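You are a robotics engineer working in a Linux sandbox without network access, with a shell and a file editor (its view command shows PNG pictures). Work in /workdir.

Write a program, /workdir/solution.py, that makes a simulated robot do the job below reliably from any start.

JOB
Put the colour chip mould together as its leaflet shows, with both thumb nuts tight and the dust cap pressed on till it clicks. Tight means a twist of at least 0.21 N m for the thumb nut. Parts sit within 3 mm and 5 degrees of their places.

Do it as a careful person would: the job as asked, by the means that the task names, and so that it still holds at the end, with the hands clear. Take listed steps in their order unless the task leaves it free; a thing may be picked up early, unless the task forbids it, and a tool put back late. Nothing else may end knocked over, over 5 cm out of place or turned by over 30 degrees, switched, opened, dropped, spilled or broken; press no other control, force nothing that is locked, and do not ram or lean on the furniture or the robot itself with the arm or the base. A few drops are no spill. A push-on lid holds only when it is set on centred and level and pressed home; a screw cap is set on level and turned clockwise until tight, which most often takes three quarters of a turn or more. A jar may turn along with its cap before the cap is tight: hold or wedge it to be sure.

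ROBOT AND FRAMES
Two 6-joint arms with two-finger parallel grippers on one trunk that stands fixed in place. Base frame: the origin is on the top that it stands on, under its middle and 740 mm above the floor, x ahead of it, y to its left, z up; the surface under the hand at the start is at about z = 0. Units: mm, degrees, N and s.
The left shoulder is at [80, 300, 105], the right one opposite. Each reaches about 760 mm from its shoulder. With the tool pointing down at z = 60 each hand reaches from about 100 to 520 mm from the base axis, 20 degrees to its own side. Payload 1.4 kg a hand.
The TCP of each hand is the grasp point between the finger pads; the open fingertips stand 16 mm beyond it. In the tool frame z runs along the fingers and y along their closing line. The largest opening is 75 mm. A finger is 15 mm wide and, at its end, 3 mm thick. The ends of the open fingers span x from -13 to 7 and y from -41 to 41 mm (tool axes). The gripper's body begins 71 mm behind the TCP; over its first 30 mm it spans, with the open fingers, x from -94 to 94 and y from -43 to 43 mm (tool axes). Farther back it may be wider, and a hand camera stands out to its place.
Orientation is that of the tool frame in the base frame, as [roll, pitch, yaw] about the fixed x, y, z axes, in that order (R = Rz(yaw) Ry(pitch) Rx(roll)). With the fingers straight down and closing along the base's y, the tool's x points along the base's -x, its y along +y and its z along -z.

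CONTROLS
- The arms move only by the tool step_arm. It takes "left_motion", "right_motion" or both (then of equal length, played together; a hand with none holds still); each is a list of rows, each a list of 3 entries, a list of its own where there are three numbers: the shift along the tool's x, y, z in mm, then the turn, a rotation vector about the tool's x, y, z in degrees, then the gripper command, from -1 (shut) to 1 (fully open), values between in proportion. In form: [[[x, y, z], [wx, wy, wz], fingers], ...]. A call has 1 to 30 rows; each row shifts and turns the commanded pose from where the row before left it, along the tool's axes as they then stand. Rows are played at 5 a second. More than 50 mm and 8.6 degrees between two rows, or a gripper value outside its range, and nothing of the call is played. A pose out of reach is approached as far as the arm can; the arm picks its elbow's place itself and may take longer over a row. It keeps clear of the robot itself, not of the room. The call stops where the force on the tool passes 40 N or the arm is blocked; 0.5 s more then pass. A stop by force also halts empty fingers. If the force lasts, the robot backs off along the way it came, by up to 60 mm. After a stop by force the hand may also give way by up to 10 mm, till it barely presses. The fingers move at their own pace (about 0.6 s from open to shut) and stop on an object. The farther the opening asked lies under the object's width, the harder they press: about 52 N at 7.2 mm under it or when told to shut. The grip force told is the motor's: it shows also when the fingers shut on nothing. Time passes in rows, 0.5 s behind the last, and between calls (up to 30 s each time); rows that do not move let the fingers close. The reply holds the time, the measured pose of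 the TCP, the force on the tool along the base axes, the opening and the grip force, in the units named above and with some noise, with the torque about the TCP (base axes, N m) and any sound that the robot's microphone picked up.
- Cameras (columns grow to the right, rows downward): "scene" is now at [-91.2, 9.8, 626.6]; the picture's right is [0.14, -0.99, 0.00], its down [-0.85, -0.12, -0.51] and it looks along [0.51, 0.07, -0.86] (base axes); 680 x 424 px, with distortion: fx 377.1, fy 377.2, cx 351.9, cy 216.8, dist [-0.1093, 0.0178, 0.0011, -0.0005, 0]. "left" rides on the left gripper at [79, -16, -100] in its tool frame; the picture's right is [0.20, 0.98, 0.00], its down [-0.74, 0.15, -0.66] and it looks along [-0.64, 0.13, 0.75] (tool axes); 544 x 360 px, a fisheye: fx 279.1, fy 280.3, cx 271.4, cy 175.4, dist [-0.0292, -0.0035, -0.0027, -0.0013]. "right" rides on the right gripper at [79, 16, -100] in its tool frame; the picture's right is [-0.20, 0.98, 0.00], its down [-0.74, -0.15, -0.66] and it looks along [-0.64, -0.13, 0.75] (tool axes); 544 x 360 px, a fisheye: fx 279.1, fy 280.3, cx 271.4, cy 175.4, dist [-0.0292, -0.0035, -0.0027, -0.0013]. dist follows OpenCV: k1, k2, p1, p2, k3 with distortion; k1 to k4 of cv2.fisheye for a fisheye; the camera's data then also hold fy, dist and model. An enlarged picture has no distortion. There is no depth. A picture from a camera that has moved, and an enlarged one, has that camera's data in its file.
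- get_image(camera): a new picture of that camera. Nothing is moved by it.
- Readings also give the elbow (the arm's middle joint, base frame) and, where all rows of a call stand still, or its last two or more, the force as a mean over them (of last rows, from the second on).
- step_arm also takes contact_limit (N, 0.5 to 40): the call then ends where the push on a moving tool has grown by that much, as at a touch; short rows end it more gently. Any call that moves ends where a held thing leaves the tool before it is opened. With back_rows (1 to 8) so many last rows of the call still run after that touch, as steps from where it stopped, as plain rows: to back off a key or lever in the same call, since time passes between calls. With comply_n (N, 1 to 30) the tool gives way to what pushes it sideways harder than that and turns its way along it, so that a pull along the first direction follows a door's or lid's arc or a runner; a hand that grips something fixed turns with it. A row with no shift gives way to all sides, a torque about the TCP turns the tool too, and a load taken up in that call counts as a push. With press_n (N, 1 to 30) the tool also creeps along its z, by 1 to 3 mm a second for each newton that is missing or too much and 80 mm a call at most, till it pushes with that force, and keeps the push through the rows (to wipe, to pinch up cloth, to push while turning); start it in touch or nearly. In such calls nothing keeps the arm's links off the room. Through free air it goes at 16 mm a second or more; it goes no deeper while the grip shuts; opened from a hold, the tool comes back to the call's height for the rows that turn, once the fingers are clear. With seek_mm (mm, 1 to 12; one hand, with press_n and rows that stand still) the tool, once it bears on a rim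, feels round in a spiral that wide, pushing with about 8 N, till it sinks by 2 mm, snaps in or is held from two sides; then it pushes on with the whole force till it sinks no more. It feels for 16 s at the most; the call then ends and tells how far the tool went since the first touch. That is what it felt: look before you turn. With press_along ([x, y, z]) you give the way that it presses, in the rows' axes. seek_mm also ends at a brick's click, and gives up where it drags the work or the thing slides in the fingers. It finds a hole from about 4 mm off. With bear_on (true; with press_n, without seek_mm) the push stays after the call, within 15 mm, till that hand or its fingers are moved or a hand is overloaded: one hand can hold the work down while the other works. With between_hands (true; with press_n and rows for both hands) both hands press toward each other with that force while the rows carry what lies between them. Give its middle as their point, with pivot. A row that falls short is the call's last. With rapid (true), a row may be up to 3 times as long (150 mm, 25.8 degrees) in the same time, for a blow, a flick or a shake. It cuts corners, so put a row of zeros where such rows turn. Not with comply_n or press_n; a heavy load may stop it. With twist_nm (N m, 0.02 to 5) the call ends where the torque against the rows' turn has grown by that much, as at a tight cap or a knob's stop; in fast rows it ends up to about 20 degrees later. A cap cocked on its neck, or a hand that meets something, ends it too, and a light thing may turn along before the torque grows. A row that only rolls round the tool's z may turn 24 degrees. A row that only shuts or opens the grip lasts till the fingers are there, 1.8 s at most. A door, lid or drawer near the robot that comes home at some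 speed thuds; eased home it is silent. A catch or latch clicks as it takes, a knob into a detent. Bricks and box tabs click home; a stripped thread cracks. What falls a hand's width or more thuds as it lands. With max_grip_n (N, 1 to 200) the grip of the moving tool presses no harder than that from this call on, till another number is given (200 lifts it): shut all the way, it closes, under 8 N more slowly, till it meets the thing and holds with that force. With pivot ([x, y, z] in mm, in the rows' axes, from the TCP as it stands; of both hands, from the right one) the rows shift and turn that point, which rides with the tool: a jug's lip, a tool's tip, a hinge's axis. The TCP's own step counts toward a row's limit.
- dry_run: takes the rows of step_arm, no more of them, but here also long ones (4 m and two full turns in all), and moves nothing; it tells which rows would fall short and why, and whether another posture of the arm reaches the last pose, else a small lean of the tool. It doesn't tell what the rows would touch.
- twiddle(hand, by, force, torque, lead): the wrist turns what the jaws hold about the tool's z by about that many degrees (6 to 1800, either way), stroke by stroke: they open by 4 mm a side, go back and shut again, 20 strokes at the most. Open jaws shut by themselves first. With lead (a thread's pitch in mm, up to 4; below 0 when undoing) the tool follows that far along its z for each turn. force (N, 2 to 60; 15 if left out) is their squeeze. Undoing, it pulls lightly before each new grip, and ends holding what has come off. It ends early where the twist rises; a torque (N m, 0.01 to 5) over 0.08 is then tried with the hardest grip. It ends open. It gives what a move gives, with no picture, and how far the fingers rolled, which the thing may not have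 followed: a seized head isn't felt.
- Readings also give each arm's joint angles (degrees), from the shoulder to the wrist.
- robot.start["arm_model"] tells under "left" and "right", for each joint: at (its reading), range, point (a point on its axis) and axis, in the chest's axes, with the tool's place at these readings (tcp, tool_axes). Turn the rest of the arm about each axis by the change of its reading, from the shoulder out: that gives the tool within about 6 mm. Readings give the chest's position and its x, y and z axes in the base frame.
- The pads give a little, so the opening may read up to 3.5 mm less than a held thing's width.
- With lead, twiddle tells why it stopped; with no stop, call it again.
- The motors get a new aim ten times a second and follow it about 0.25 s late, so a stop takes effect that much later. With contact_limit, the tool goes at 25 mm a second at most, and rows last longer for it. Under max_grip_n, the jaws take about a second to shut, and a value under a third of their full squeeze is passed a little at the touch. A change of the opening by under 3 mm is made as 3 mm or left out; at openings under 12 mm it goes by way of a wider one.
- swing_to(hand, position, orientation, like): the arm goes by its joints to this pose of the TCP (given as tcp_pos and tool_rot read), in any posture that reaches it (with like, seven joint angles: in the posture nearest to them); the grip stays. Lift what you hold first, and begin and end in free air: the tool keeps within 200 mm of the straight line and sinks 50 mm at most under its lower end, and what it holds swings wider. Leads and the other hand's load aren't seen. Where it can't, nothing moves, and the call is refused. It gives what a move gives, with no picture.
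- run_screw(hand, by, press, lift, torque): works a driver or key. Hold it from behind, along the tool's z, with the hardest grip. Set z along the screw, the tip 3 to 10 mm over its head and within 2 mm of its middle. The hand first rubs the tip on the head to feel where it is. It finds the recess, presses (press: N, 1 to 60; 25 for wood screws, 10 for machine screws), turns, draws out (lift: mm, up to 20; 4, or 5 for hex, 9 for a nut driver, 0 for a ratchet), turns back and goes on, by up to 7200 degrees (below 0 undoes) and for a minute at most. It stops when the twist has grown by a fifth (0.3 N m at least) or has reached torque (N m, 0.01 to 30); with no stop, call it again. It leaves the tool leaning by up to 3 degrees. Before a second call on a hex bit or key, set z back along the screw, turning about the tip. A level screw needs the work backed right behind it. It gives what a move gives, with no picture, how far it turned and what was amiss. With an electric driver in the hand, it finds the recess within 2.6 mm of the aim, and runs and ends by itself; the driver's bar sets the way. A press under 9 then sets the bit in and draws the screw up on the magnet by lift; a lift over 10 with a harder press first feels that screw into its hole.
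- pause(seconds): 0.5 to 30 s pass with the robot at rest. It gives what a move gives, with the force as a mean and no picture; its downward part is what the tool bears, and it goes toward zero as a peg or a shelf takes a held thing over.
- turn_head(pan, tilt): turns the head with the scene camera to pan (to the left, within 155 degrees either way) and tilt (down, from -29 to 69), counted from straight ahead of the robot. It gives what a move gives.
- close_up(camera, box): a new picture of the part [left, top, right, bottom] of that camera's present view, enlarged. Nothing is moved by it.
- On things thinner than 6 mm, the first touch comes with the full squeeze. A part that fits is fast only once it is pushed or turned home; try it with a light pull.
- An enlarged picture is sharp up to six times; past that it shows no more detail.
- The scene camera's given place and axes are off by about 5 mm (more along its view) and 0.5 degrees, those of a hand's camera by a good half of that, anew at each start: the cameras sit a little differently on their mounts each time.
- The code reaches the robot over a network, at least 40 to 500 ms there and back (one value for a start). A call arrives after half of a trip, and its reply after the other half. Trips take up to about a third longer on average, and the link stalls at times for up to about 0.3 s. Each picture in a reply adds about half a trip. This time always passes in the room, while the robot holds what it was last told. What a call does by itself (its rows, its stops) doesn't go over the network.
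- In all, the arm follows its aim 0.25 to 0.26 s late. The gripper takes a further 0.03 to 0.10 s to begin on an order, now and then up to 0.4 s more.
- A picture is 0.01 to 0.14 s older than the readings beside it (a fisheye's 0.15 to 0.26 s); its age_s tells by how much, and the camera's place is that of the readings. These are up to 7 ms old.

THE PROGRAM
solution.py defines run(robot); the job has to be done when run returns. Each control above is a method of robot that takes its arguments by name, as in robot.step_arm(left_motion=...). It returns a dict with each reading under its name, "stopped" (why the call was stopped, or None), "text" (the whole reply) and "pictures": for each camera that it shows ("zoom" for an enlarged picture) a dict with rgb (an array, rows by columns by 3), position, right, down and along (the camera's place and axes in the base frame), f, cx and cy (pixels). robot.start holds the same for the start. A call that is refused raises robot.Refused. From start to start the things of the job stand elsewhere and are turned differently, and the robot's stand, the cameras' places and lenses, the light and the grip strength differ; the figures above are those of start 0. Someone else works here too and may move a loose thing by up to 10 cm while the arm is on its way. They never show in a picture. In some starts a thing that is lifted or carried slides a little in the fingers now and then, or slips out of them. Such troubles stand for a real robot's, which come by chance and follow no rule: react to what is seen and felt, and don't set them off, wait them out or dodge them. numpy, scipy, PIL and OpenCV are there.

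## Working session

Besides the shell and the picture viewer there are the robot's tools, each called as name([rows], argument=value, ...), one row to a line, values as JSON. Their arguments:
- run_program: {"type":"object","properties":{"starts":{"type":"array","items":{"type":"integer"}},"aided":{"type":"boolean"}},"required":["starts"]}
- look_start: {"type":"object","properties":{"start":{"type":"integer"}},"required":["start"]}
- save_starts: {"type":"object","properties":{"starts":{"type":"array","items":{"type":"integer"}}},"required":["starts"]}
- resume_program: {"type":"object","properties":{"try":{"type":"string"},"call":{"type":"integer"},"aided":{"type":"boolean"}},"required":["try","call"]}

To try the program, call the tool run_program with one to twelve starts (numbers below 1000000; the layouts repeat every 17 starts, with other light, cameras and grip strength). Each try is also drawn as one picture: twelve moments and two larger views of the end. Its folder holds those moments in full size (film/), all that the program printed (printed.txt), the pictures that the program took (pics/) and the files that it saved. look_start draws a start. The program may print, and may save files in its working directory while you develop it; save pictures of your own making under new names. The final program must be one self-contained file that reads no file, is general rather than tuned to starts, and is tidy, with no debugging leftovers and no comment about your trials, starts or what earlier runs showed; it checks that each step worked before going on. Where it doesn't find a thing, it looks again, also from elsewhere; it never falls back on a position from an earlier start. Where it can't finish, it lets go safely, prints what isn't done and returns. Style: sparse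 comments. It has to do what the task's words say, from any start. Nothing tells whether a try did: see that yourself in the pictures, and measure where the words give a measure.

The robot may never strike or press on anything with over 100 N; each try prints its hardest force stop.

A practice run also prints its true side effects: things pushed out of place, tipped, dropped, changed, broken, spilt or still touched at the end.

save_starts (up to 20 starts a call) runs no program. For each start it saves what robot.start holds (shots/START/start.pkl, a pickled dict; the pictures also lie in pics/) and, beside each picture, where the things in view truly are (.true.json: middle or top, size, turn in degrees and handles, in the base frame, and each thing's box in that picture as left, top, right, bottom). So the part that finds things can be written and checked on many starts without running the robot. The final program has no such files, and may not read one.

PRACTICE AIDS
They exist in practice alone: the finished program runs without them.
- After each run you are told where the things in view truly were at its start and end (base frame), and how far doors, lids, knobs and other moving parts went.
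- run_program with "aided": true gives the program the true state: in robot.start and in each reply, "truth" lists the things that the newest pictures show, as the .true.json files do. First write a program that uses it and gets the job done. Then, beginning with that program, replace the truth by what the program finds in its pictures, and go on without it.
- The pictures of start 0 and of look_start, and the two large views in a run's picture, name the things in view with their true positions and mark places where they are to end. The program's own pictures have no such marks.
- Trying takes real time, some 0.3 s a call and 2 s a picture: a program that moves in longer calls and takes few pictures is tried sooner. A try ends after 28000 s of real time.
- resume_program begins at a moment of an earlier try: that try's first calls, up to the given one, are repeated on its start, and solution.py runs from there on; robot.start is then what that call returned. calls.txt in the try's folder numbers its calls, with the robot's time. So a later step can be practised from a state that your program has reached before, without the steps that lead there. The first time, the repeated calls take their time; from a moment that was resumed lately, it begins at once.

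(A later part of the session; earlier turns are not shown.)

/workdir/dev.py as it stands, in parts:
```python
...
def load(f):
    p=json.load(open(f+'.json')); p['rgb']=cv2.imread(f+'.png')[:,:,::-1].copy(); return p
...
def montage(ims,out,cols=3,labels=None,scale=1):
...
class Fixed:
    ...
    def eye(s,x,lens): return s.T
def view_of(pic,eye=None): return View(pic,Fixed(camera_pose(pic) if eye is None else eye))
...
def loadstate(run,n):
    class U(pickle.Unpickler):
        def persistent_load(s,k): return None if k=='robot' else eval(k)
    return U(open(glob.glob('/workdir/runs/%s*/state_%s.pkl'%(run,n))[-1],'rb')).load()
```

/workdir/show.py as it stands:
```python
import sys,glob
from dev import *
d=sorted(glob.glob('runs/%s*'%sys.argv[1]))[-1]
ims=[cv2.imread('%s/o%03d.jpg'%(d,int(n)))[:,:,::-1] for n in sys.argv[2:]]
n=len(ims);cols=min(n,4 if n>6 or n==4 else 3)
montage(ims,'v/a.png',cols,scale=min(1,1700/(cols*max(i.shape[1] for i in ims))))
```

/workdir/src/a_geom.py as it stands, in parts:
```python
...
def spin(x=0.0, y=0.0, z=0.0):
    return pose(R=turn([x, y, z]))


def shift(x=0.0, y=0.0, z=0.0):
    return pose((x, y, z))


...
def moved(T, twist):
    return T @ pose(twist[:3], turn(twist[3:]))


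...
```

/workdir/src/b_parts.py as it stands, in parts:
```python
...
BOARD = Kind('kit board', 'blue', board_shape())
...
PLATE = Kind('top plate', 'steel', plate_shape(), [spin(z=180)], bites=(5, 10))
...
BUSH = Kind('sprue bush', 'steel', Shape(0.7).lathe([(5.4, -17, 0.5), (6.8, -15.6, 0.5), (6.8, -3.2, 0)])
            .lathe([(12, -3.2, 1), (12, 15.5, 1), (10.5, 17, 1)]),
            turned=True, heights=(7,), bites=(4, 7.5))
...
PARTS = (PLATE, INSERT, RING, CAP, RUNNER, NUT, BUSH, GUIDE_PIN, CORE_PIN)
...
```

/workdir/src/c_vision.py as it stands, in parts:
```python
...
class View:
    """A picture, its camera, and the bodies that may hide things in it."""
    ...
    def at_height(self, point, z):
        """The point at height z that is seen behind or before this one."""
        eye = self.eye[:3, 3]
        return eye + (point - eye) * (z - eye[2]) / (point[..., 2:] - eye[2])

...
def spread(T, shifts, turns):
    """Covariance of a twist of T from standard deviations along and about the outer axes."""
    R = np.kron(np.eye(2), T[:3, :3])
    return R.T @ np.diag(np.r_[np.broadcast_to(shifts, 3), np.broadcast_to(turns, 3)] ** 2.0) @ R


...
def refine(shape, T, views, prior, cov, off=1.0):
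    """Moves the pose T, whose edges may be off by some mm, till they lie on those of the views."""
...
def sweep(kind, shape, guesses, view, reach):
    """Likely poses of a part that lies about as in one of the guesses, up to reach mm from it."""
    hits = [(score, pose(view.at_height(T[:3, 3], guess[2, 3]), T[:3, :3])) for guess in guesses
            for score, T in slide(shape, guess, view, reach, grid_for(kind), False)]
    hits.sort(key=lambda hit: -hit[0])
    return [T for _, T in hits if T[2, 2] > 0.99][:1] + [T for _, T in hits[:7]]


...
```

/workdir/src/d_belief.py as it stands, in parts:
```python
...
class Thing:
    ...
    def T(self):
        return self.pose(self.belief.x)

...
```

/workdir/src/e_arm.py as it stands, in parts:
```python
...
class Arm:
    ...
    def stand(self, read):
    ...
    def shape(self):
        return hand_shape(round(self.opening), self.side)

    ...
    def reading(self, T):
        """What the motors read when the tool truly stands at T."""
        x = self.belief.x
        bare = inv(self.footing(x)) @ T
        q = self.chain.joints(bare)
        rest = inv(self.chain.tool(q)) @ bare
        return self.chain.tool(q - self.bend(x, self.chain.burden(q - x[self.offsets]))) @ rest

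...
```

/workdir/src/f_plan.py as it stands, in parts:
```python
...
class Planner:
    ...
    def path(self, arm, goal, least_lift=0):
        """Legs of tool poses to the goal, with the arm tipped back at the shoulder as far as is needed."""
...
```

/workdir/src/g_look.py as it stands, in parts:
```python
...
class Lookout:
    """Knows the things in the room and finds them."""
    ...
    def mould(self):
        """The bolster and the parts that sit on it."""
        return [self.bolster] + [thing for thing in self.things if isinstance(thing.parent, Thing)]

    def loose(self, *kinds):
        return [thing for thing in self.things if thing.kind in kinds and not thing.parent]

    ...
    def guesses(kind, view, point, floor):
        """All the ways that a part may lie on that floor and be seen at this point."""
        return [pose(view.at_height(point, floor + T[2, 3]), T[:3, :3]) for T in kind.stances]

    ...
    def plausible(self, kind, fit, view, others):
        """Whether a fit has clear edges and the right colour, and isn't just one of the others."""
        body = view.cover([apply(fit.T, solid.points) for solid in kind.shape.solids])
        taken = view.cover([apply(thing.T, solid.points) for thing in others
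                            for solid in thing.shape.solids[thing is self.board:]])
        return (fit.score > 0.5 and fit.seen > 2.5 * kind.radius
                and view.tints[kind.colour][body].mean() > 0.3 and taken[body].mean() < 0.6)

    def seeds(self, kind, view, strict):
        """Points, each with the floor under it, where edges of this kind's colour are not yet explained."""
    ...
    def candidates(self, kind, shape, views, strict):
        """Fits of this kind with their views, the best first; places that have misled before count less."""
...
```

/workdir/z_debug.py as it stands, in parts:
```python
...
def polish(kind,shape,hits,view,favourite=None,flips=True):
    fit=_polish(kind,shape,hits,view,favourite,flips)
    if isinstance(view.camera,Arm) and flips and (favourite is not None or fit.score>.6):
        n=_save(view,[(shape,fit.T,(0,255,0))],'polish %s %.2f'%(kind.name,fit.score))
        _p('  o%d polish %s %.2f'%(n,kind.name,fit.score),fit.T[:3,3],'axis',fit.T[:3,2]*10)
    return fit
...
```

```bash
cd /workdir && ls runs/ && cut -c1-190 runs/019_start22/log.txt | head -90 && python3 show.py 019 1 2 3 4 5 6 7 8 9 10 11 12
```

```text
002_start5
003_start5
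004_start5
005_start5
006_start0
006_start11
006_start4
006_start8
007_start1
007_start2
007_start3
007_start5
007_start6
007_start7
007_start9
008_start10
008_start12
008_start13
008_start14
008_start15
008_start16
009_start14
009_start31
010_start5
011_start5
012_start5
013_start5
014_start5
015_start22
016_start22
017_start22
018_start22
019_start22
 1174 STATE before sprue bush 828
 1174 plan sprue bush right cost 18.4 from [ 299.9 -177.8   40.3] z [ 1.2  0.7 -9.9] to [246.2  12.2  76.8] z [ 0.6  1.1 -9.9] seat 0 [36, 36]
 1174 plan sprue bush right cost 18.4 from [ 299.9 -177.8   40.3] z [ 1.2  0.7 -9.9] to [246.2  12.2  76.8] z [ 0.6  1.1 -9.9] seat 0 [36, 36]
 1188   grip right 49.0 -> 48.9 0.0
 1190   o1 polish sprue bush 0.89 [ 299.8 -173.7   24.9] axis [ 0.  -0.1 10. ]
 1190   o2 sprue bush score 0.89 seen 201 sur 1 d [ 0. -0. -0.] [ 0.3  0.2 -0. ] at [ 299.8 -173.7   25. ]
 1190 plan sprue bush right cost 17.4 from [ 298.1 -175.    40.3] z [ 1.1  0.7 -9.9] to [246.2  12.2  76.8] z [ 0.6  1.1 -9.9] seat 0 [36, 36]
 1191   grip right 36 -> 35.9 0.2
 1192   go [ 298.2 -175.1   75.3] miss [0.6 0.9 0.8] [-0.3  0.1 -0.1] lag [1.2 3.3 2.3]
 1193   go [ 298.2 -175.1   64.8] miss [0.7 1.1 1.5] [-0.3  0.  -0.1] lag [1.2 3.3 2.3]
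 1194   o3 sprue bush score 0.94 seen 200 sur 0 d [ 0.1 -0.1  0.2] [ 0.1 -0.  -0. ] at [ 300.  -174.    25.2]
 1197   go [ 298.1 -175.2   44.3] miss [ 0.   0.9 -0.1] [-0.5  0.  -0.1] lag [0.6 2.6 1. ]
 1198   go [ 298.1 -175.2   40.3] miss [-0.3  0.6  0.8] [-0.3 -0.  -0.1] lag [0.6 2.6 1. ]
 1201   grip right 0 -> 22.7 60.1
 1204   go [ 298.7 -174.7   85.6] miss [-0.6  0.1 -5. ] [-0.4  0.5 -0.3] lag [0.6 2.6 1. ]
 1206   o4 sprue bush score 0.90 seen 142 sur 1 d [0.7 0.2 0.1] [ 0.1 -0.2  0. ] at [ 299.4 -174.1   65.1]
 1206   held [ 0.2 -0.1 15.3] axis [ -7.3  -0.  -56.8]
 1214   STOPPED stopped in row 11 (right hand): the held thing left the tool; the commanded pose is now the measured one
 1214 TROUBLE the right arm was stopped: stopped in row 11 (right hand): the held thing left the tool; the commanded pose is now the measured one call 846
 1215   grip right 0 -> 0.0 45.8
 1264   o5 sprue bush score 0.83 seen 186 sur 0 d [ 0.8 -0.1 -1.1] [-0.  0.  0.] at [350.2 -31.   18.9]
 1264 scan sprue bush 22 [[350.0, -31.0, 20.0]]
 1264 plan sprue bush right cost 59.8 from [340.5 -31.   28.1] z [ 1.3  0.  -9.9] to [ 235.2 -160.2   28.3] z [ 1.1 -0.7 -9.9] seat None [36, 36]
 1265 plan sprue bush right cost 59.8 from [340.5 -31.   28.1] z [ 1.3  0.  -9.9] to [ 235.2 -160.2   28.3] z [ 1.1 -0.7 -9.9] seat None [36, 36]
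 1280   grip right 49.0 -> 49.1 0.1
 1282   o6 polish sprue bush 0.85 [350.1 -29.9  20.3] axis [-10.   -0.1  -0. ]
 1282   o7 sprue bush score 0.85 seen 183 sur 0 d [-0.2  0.   0.3] [ 0.  -0.2 -0. ] at [350.1 -29.9  20.3]
 1282 plan sprue bush right cost 58.5 from [340.8 -30.1  28.3] z [ 1.3  0.  -9.9] to [ 235.2 -160.2   28.3] z [ 1.1 -0.7 -9.9] seat None [36, 36]
 1284   grip right 36 -> 36.1 0.1
 1285   go [340.8 -30.1  63.3] miss [-0.2  2.   3.9] [ 0.1  0.2 -0.1] lag [0.6 2.6 1. ]
 1288   go [340.8 -30.1  54.8] miss [-1.   0.7 -1.6] [-0.1  0.4 -0.2] lag [ 0.6  0.  -2.3]
 1289   o8 sprue bush score 0.85 seen 184 sur 1 d [ 0.6 -0.2  0.4] [0.  0.1 0.1] at [350.5 -30.2  20.4]
 1290   go [341.3 -30.5  32.4] miss [-0.5  0.5 -0.1] [ 0.1  0.1 -0.4] lag [ 0.6  0.  -2.3]
 1296   go [341.3 -30.5  28.4] miss [-1.1 -0.4 -1.3] [-0.1  0.2 -0.3] lag [ 2.4 -0.8  0.3]
 1298   grip right 0 -> 22.7 59.2
 1301   go [340.3 -31.1  72.2] miss [ 0.2 -0.9 -5.1] [-0.4  0.6 -0.1] lag [ 2.4 -0.8  0.3]
 1302   o9 sprue bush score 0.91 seen 136 sur 0 d [ 0.5 -0.1  0.2] [-0.   0.1  0.2] at [351.4 -32.2  60.3]
 1302   held [-9.5 -0.1  8. ] axis [56.8 -0.2 -7.3]
 1313   o10 sprue bush score 0.92 seen 137 sur 0 d [ 0.1 -0.1 -0.2] [ 0.  0. -0.] at [ 244.3 -166.5   49. ]
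 1313   held [-9.4 -0.1  8. ] axis [56.8 -0.2 -7.3]
 1315   go [ 234.2 -159.4   31.7] miss [ 0.4 -0.9  0.7] [-0.2  0.2  0.1] lag [ 2.4 -0.8  0.3]
 1323   grip right 36 -> 35.7 0.1
 1326 plan sprue bush right cost 42.2 from [ 232.1 -158.8   25.5] z [ 6.1 -3.6 -7.1] to [ 238.5 -162.1   38.7] z [ 6.1 -3.5 -7.1] seat None [36, 36]
 1326 plan sprue bush right cost 42.2 from [ 232.1 -158.8   25.5] z [ 6.1 -3.6 -7.1] to [ 238.5 -162.1   38.7] z [ 6.1 -3.5 -7.1] seat None [36, 36]
 1331   grip right 49.0 -> 48.7 0.0
 1332   o11 polish sprue bush 0.50 [ 247.8 -162.4   21.4] axis [-8.7  4.8 -1.1]
 1333   o12 sprue bush score 0.52 seen 183 sur 1 d [ 3.5 -2.3 -1.3] [-0.6 -1.   0.7] at [ 250.9 -164.3   20.3]
 1333 TROUBLE the sprue bush is not where it was call 912
 1377   o13 sprue bush score 0.65 seen 69 sur 7 d [-9.2  4.2 23.2] [-0.  -0.1  0. ] at [ 136.5 -108.6   35.6]
 1377 scan sprue bush 22 [[144.0, -112.0, 17.0]]
 1377 plan sprue bush left cost 43.9 from [ 155.6 -111.8   30.8] z [-3.7 -0.  -9.3] to [237.8 191.4  41.2] z [ 6.1  3.5 -7.1] seat None [36, 36]
 1377 plan sprue bush left cost 43.9 from [ 155.6 -111.8   30.8] z [-3.7 -0.  -9.3] to [237.8 191.4  41.2] z [ 6.1  3.5 -7.1] seat None [36, 36]
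 1397   grip left 49.0 -> 49.4 0.1
 1398   o14 polish sprue bush 0.36 [ 156.9 -130.5   25.3] axis [ 7.9  0.  -6.1]
 1398 TROUBLE the sprue bush is not where it was call 952
 1451   o15 sprue bush score 0.64 seen 69 sur 13 d [ -7.6 -25.5  19.3] [ 0.   3.1 -0.1] at [ 137.9 -102.7   32.3]
 1451 scan sprue bush 22 [[144.0, -104.0, 17.0]]
 1451 plan sprue bush right cost 60.2 from [ 148.1 -104.1   28.3] z [ 1.4  0.  -9.9] to [ 236.  -160.3   28.5] z [ 2.2 -1.3 -9.7] seat None [36, 36]
 1452 plan sprue bush right cost 60.2 from [ 148.1 -104.1   28.3] z [ 1.4  0.  -9.9] to [ 236.  -160.3   28.5] z [ 2.2 -1.3 -9.7] seat None [36, 36]
 1466   grip right 49.0 -> 48.7 0.0
 1467   o16 polish sprue bush 0.32 [ 149.4 -112.7   28.7] axis [-8.  -0.1 -5.9]
 1467 TROUBLE the sprue bush is not where it was call 990
 1520 scan sprue bush 24 []
 1581   o17 sprue bush score 0.61 seen 71 sur 3 d [-3.6 -8.4 10.1] [ 0.2  3.6 -0.4] at [141.9 -85.2  23.1]
 1581 scan sprue bush 26 [[145.0, -86.0, 15.0]]
 1582 plan sprue bush right cost 60.2 from [149.4 -86.   26.2] z [ 1.4  0.  -9.9] to [ 236.  -160.2   28.5] z [ 2.2 -1.3 -9.7] seat None [36, 36]
 1582 plan sprue bush right cost 60.2 from [149.4 -86.   26.2] z [ 1.4  0.  -9.9] to [ 236.  -160.2   28.5] z [ 2.2 -1.3 -9.7] seat None [36, 36]
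 1605   grip right 49.0 -> 48.7 0.0
 1607   o18 polish sprue bush 0.31 [151.7 -99.5  26. ] axis [-8.1 -0.1 -5.9]
```

View /workdir/v/a.png

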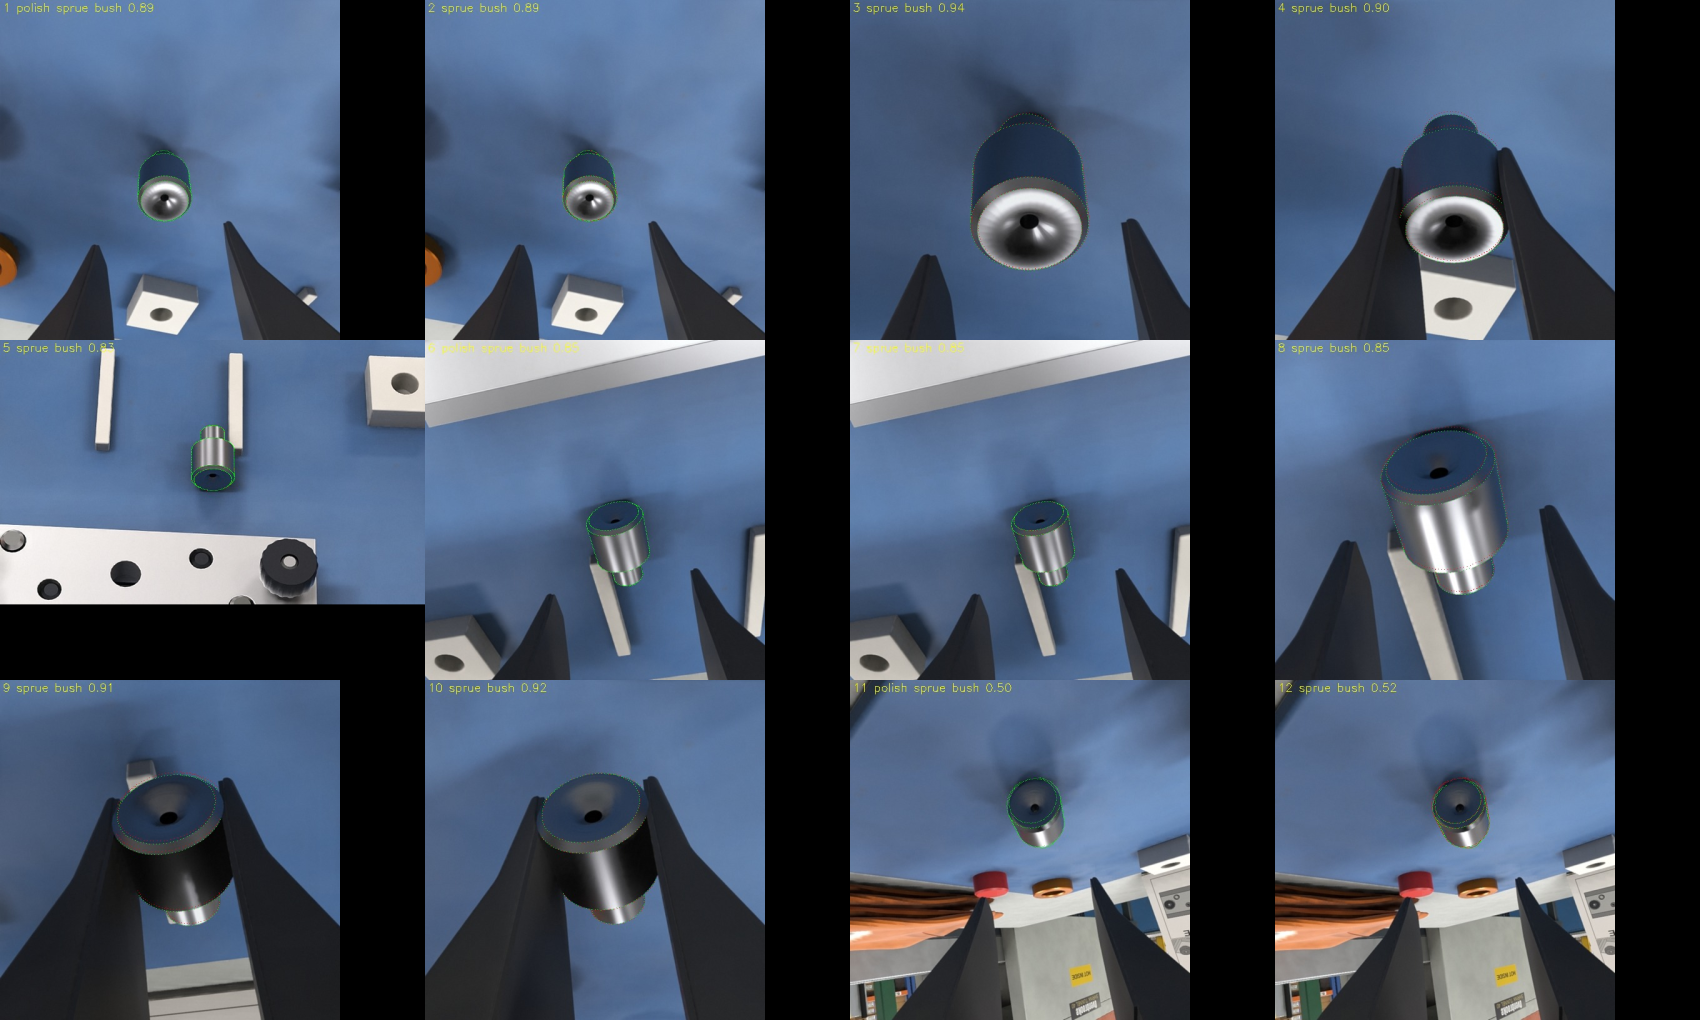

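```bash
cd /workdir && python3 -c "
from dev import *
ims=[cv2.imread('runs/019_start22/o%03d.jpg'%n)[130:300,220:390,::-1] for n in (11,12)]
ims=[cv2.resize(i,None,fx=4,fy=4,interpolation=cv2.INTER_CUBIC) for i in ims]
montage(ims,'v/a.png',2)
"; ls runs/019_start22 | head -50; ls runs/019_start22/pics | head -30
```

```text
calls.txt
film
film.png
log.txt
o001.jpg
o002.jpg
o003.jpg
o004.jpg
o005.jpg
o006.jpg
o007.jpg
o008.jpg
o009.jpg
o010.jpg
o011.jpg
o012.jpg
o013.jpg
o014.jpg
o015.jpg
o016.jpg
o017.jpg
o018.jpg
pics
printed.txt
solution.py
state_828.pkl
1000_zoom.json
1000_zoom.png
1001_zoom.json
1001_zoom.png
1002_zoom.json
1002_zoom.png
1003_zoom.json
1003_zoom.png
1004_zoom.json
1004_zoom.png
1005_zoom.json
1005_zoom.png
1006_zoom.json
1006_zoom.png
1007_zoom.json
1007_zoom.png
1008_zoom.json
1008_zoom.png
1014_zoom.json
1014_zoom.png
1021_scene.json
1021_scene.png
1022_zoom.json
1022_zoom.png
1023_zoom.json
1023_zoom.png
1024_zoom.json
1024_zoom.png
1025_zoom.json
1025_zoom.png
```

View /workdir/v/a.png

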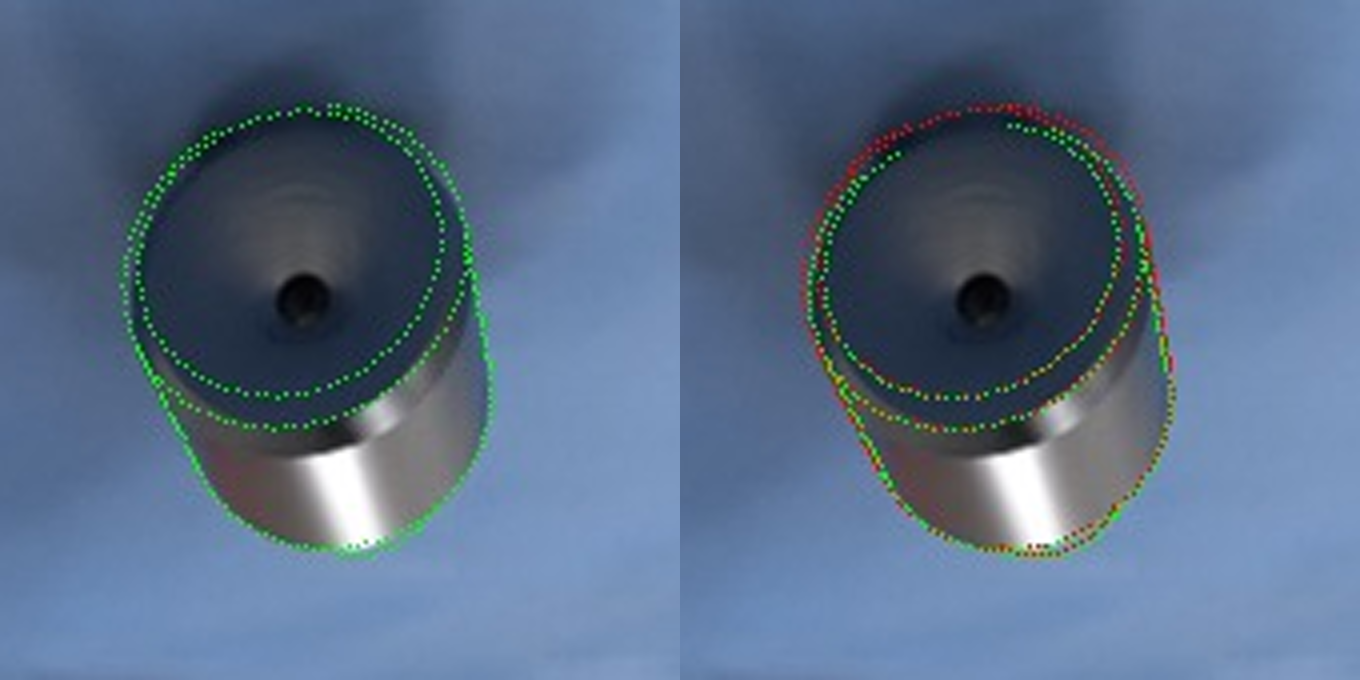

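```bash
cd /workdir && python3 show.py 019 13 14 15 16 17 18; ls -l --time-style=full-iso runs/00[678]_*/log.pkl runs/00[678]_*/calls.txt | awk '{print $7,$9}'; tail -3 runs/018_start22/calls.txt | cut -c1-200
```

```text
00:00:00.000000000 runs/006_start0/calls.txt
20:23:01.155576176 runs/006_start0/log.pkl
00:00:00.000000000 runs/006_start11/calls.txt
20:23:07.259576399 runs/006_start11/log.pkl
00:00:00.000000000 runs/006_start4/calls.txt
20:23:11.455576552 runs/006_start4/log.pkl
00:00:00.000000000 runs/006_start8/calls.txt
20:23:02.343576219 runs/006_start8/log.pkl
00:00:00.000000000 runs/007_start1/calls.txt
20:28:59.427589270 runs/007_start1/log.pkl
00:00:00.000000000 runs/007_start2/calls.txt
20:29:00.267589301 runs/007_start2/log.pkl
00:00:00.000000000 runs/007_start3/calls.txt
20:28:46.935588814 runs/007_start3/log.pkl
00:00:00.000000000 runs/007_start5/calls.txt
20:28:48.027588854 runs/007_start5/log.pkl
00:00:00.000000000 runs/007_start6/calls.txt
20:28:47.807588846 runs/007_start6/log.pkl
00:00:00.000000000 runs/007_start7/calls.txt
20:28:48.271588863 runs/007_start7/log.pkl
00:00:00.000000000 runs/007_start9/calls.txt
20:28:59.503589273 runs/007_start9/log.pkl
00:00:00.000000000 runs/008_start10/calls.txt
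20:29:49.391591097 runs/008_start10/log.pkl
00:00:00.000000000 runs/008_start12/calls.txt
20:29:35.983806498 runs/008_start12/log.pkl
00:00:00.000000000 runs/008_start13/calls.txt
20:29:35.323590582 runs/008_start13/log.pkl
00:00:00.000000000 runs/008_start14/calls.txt
20:29:34.483590552 runs/008_start14/log.pkl
00:00:00.000000000 runs/008_start15/calls.txt
20:29:35.991590607 runs/008_start15/log.pkl
00:00:00.000000000 runs/008_start16/calls.txt
20:29:47.943591044 runs/008_start16/log.pkl
864 1624.3 s step_arm
865 1626.1 s step_arm
866 1626.4 s get_image
```

View /workdir/v/a.png

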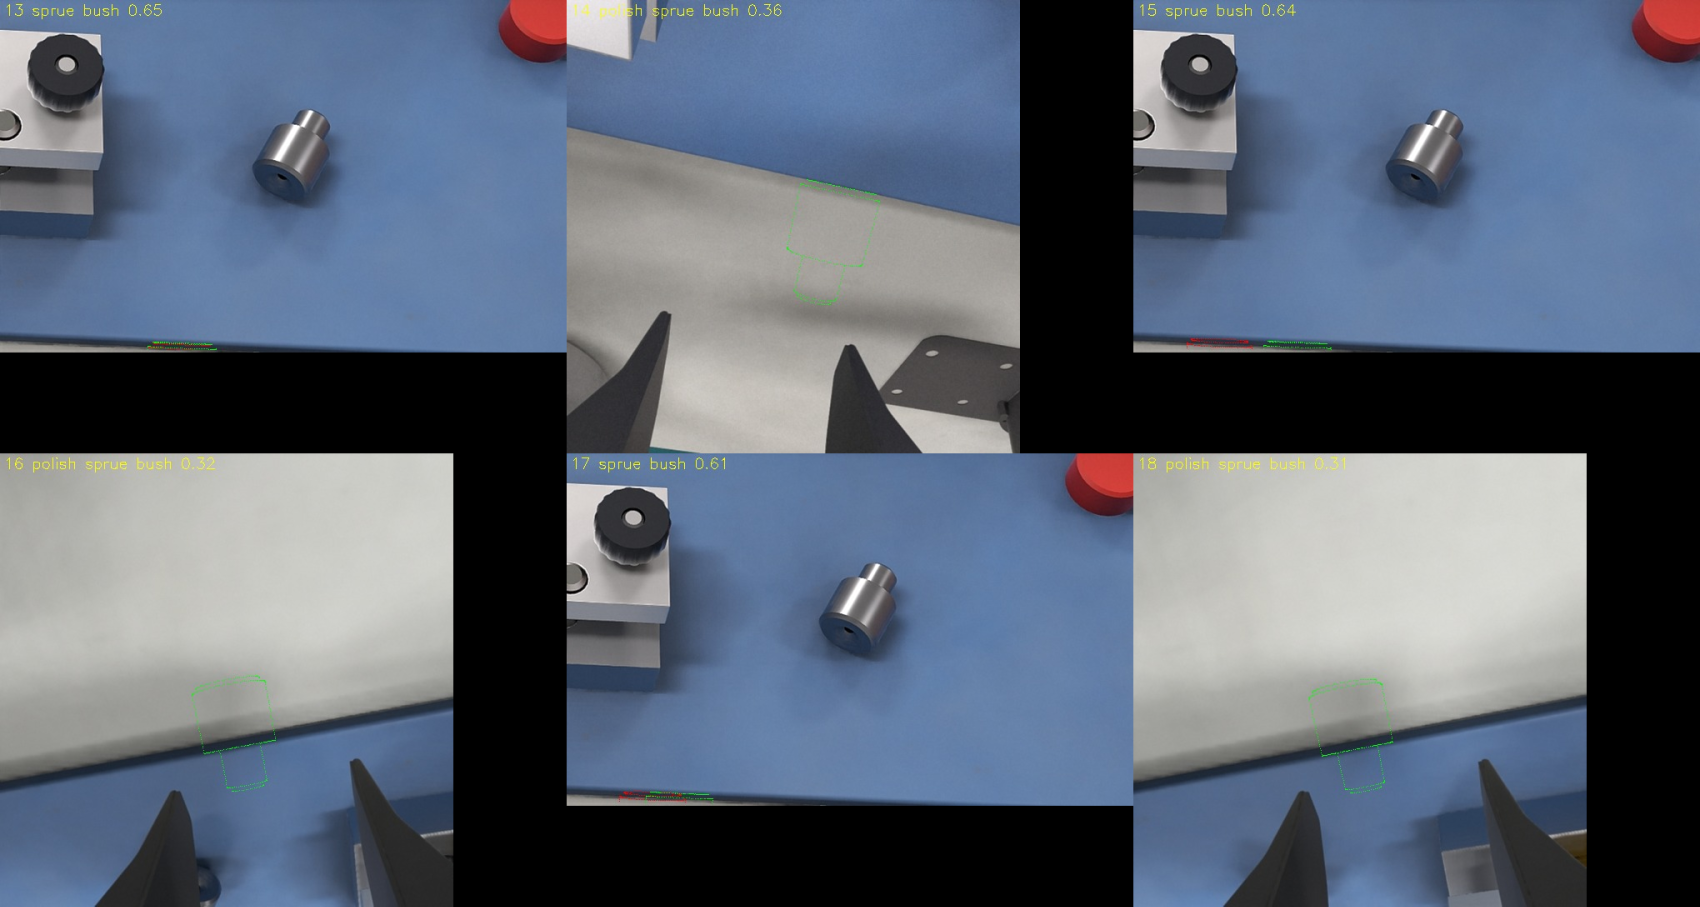

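```bash
cd /workdir && grep -n "close_up\|get_image" runs/019_start22/calls.txt | sed -n '1,200p' | awk -F: '{print $2}' | awk '$1>900 && $1<950' | tr '\n' ';' | cut -c1-1500; cat > t1.py <<'E'
from dev import *
import time
J=loadstate('019',828)
b=J.loose(BUSH)[0];J.things.remove(b)
views=[]
for f in sorted(glob.glob('runs/019_start22/pics/*_zoom.json')):
    n=int(os.path.basename(f).split('_')[0])
    if 915<n<950:
        p=load(f[:-5])
        if p['rgb'].shape[1]>600: views.append(View(p,J.head));views[-1].n=n
print(len(views),[v.n for v in views])
t=time.time()
for fit,view in J.candidates(BUSH,BUSH.shape,views[6:],True): print(view.n,fit.T[:3,3],fit.T[:3,2],fit.score,fit.seen,fit.evidence)
print(time.time()-t)
E
python3 t1.py
```

```text
27 [916, 917, 918, 919, 920, 921, 922, 923, 924, 925, 926, 927, 928, 929, 930, 931, 932, 933, 934, 935, 936, 937, 938, 939, 940, 941, 942]
937 [350.16 -31.    18.92] [-1.   -0.01  0.  ] 0.8297059311786805 185.91329735842507 61.296716824058464
936 [372.65 -32.33  14.45] [ 0.01 -1.    0.06] 0.6870883873390302 53.04555738577193 9.924207786804054
927 [21.18 22.87 11.12] [-0.   -1.   -0.04] 0.5085871551841878 174.496147012198 1.4984254934366004
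923 [ 144.18 -164.38   13.45] [0.87 0.07 0.49] 0.5114541677310354 86.02690651937795 0.9853666166550542
9.104985237121582
```

```bash
cd /workdir && ls runs/019_start22/pics | grep json | sort -n | tr '\n' ' ' | sed 's/_zoom.json//g'; cat > t1.py <<'E'
from dev import *
import time
J=loadstate('019',828)
b=J.loose(BUSH)[0];J.things.remove(b)
views=[]
lo,hi=map(int,sys.argv[1:3])
for f in sorted(glob.glob('runs/019_start22/pics/*_zoom.json')):
    n=int(os.path.basename(f).split('_')[0])
    if lo<n<hi:
        p=load(f[:-5])
        if p['rgb'].shape[1]>600: views.append(View(p,J.head));views[-1].n=n
print(len(views),[v.n for v in views])
t=time.time()
for fit,view in J.candidates(BUSH,BUSH.shape,views[6:],True): print(view.n,fit.T[:3,3],fit.T[:3,2],fit.score,fit.seen,fit.evidence)
print(time.time()-t)
E
python3 t1.py 978 1010
```

```text
889_left.json 895 899 905 914_scene.json 915 916 917 918 919 920 921 922 923 924 925 926 927 928 929 930 931 932 933 934 935 936 937 938 939 940 941 942 945 951 959 963 973 980_scene.json 981 982 983 984 985 986 987 988 989 990 991 992 993 994 995 996 997 998 999 1000 1001 1002 1003 1004 1005 1006 1007 1008 1014 1021_scene.json 1022 1023 1024 1025 1026 1027 1028 1029 1030 1031 1032 1033 1034 1035 1036 1037 1038 1039 1040 1041 1042 1043 1044 1045 1046 1047 1048 1049 1052 1058_scene.json 1059 1060 1061 1062 1063 1064 1065 1066 1067 1068 1069 1070 1071 1072 1073 1074 1075 1076 1077 1078 1079 1080 1081 1082 1083 1084 1085 1086 1087 1088 1090_scene.json 1091 1092 1093 1094 1095 1096 1097 1098 1099 1100 1101 1102 1103 1104 1105 1106 1107 1108 1109 1110 1111 1112 1113 1114 1115 1116 1117 1118 1119 1120 1121 1122 1128 28 [1000, 1001, 1002, 1003, 1004, 1005, 1006, 1007, 1008, 981, 982, 983, 984, 985, 986, 987, 988, 989, 990, 991, 992, 993, 994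, 995, 996, 997, 998, 999]
987 [ 245.02 -162.87   19.96] [-0.87  0.49  0.01] 0.8452822387214697 184.2720031342591 63.625849775886664
981 [  8.31 -26.11  13.03] [ 0.07 -0.81 -0.58] 0.9353731185091487 24.420688849615665 10.632111460598768
987 [ 140.39 -109.43   26.07] [0.92 0.   0.39] 0.6410037829937727 68.79542342380176 9.700414955414452
983 [302.7  378.98  18.77] [-0.74 -0.03 -0.67] 0.6501745550460978 54.29502959724934 8.153731910981628
13.360549211502075
```

```bash
cd /workdir && cat > t1.py <<'E'
from dev import *
import time
J=loadstate('019',828)
b=J.loose(BUSH)[0];J.things.remove(b)
J.misled.append((BUSH,np.array([250.9,-164.3,20.3])))
for arm in J.arms:
    aside = np.clip(J.board.T[1, 3] + 200 * arm.side, -300, 300)
    heading = spin(z=np.degrees(np.arcsin(aside / 330)))
    arm.stand(arm.reading(shift(60, 300 * arm.side) @ heading @ shift(330, 0, 190) @ spin(y=160)))
views=[]
for n in range(987,1009):
    views.append(View(load('runs/019_start22/pics/%d_zoom'%n),J.head));views[-1].n=n
t=time.time()
print(J.seeds(BUSH,views[0],True))
for fit,view in J.candidates(BUSH,BUSH.shape,views,True):
    others = J.loose(*PARTS[1:]) + J.loose(BOARD, PLATE) + J.mould()
    print(view.n,fit.T[:3,3],fit.T[:3,2],fit.score,fit.seen,fit.evidence,J.plausible(BUSH,fit,view,others))
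print(time.time()-t)
montage([v.rgb for v in views],'v/a.png',6,scale=.4,labels=[v.n for v in views])
E
python3 t1.py
```

```text
[(array([ 238.46, -158.69,   15.  ]), np.float64(8.0)), (array([ 163.19, -129.02,   10.  ]), 0.0), (array([164.23, -57.52,  10.  ]), 0.0)]
1007 [418.76 386.51  17.81] [0.95 0.3  0.  ] 0.6601704936540718 77.80797849523886 12.462542325807808 False
987 [ 140.39 -109.43   26.07] [0.92 0.   0.39] 0.6410037829937727 68.79542342380176 9.700414955414452 True
992 [21.2  22.7  14.11] [-0.   -1.   -0.04] 0.5118500946449243 174.46942431573802 2.0674791907869454 True
13.456161499023438
```

View /workdir/v/a.png

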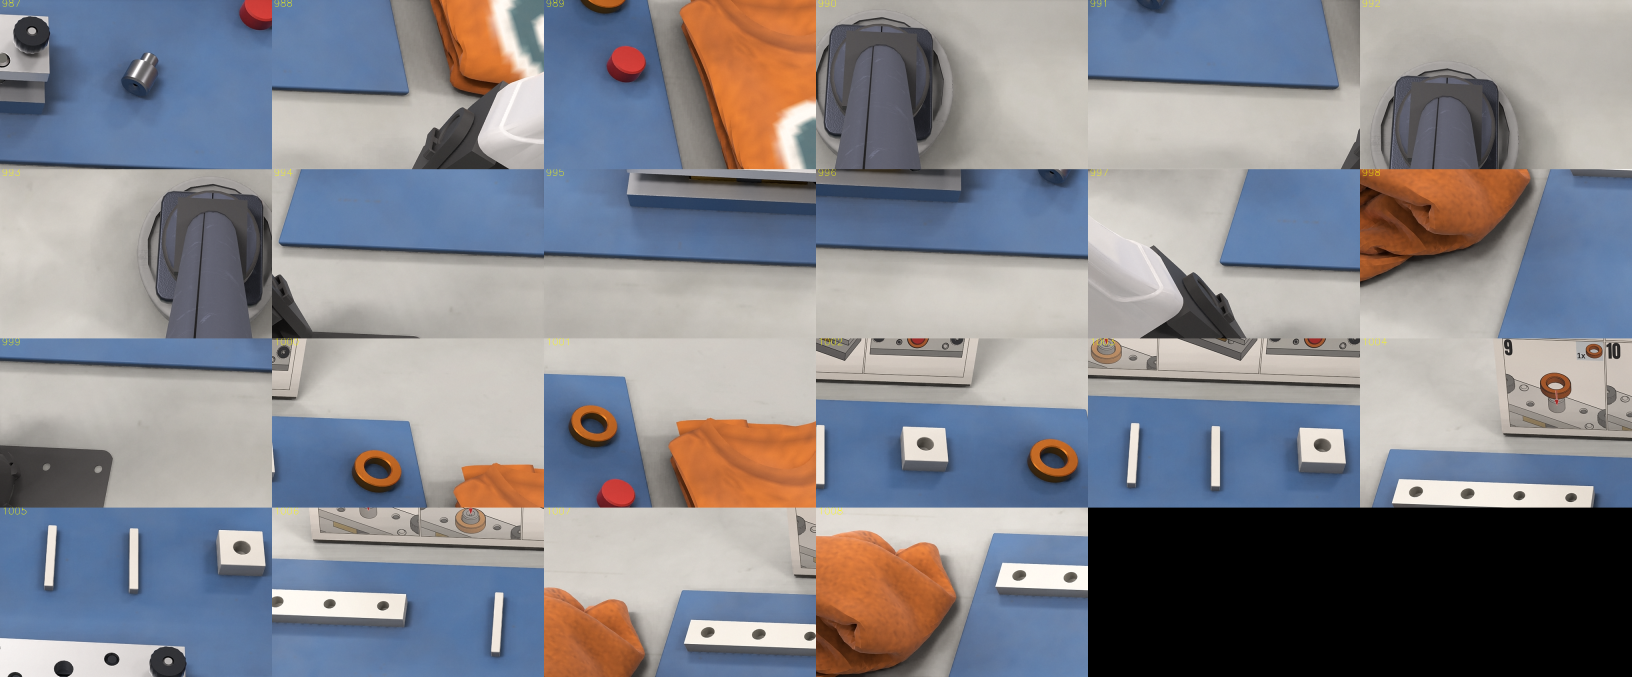

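```bash
cd /workdir && cat > t2.py <<'E'
from dev import *
import time,cProfile,pstats
p=load('runs/019_start22/pics/973_zoom')
v=view_of(p)
kind=BUSH
at=np.array([244.3,-162.5,20.])
ray=v.ray(np.array([304,218.]))
at=v.at_height(v.eye[:3,3]+ray,20);print(at)
t=time.time()
hits=sweep(kind,kind.shape,Lookout.guesses(kind,v,at,8),v,20);print('sweep',time.time()-t);t=time.time()
fit=polish(kind,kind.shape,hits,v);print(fit.score,fit.T[:3,3],fit.T[:3,2],time.time()-t)
rng=np.random.default_rng(0)
for sh,tu,off in ((.7,4,.5),(1.2,6,.6),(1.2,6,1),(2,8,.7)):
  out=[];t=time.time()
  for i in range(16):
    T=moved(fit.T,rng.normal(0,1,6)*np.repeat([sh,tu],3))
    cov=spread(T,4,10);cov[5,5]*=.01
    out.append(refine(kind.shape,T,[v],T,cov,off).score)
  print(sh,tu,off,np.array(out),time.time()-t)
E
python3 t2.py; nproc
```

```text
[ 249.88 -165.07   20.  ]
sweep 0.09589195251464844
0.835381920042747 [ 254.87 -169.45   19.34] [-0.87  0.5  -0.02] 0.27862071990966797
0.7 4 0.5 [0.83 0.48 0.5  0.83 0.47 0.83 0.42 0.43 0.45 0.5  0.84 0.33 0.67 0.49 0.49 0.48] 0.32537245750427246
1.2 6 0.6 [0.38 0.5  0.38 0.46 0.33 0.4  0.43 0.28 0.83 0.83 0.32 0.5  0.43 0.49 0.46 0.25] 0.33958911895751953
1.2 6 1 [0.53 0.44 0.48 0.29 0.32 0.48 0.51 0.32 0.43 0.21 0.49 0.24 0.49 0.21 0.4  0.83] 0.36187148094177246
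2 8 0.7 [0.32 0.27 0.16 0.42 0.24 0.23 0.51 0.24 0.31 0.21 0.21 0.26 0.23 0.36 0.19 0.19] 0.3379364013671875
2
```

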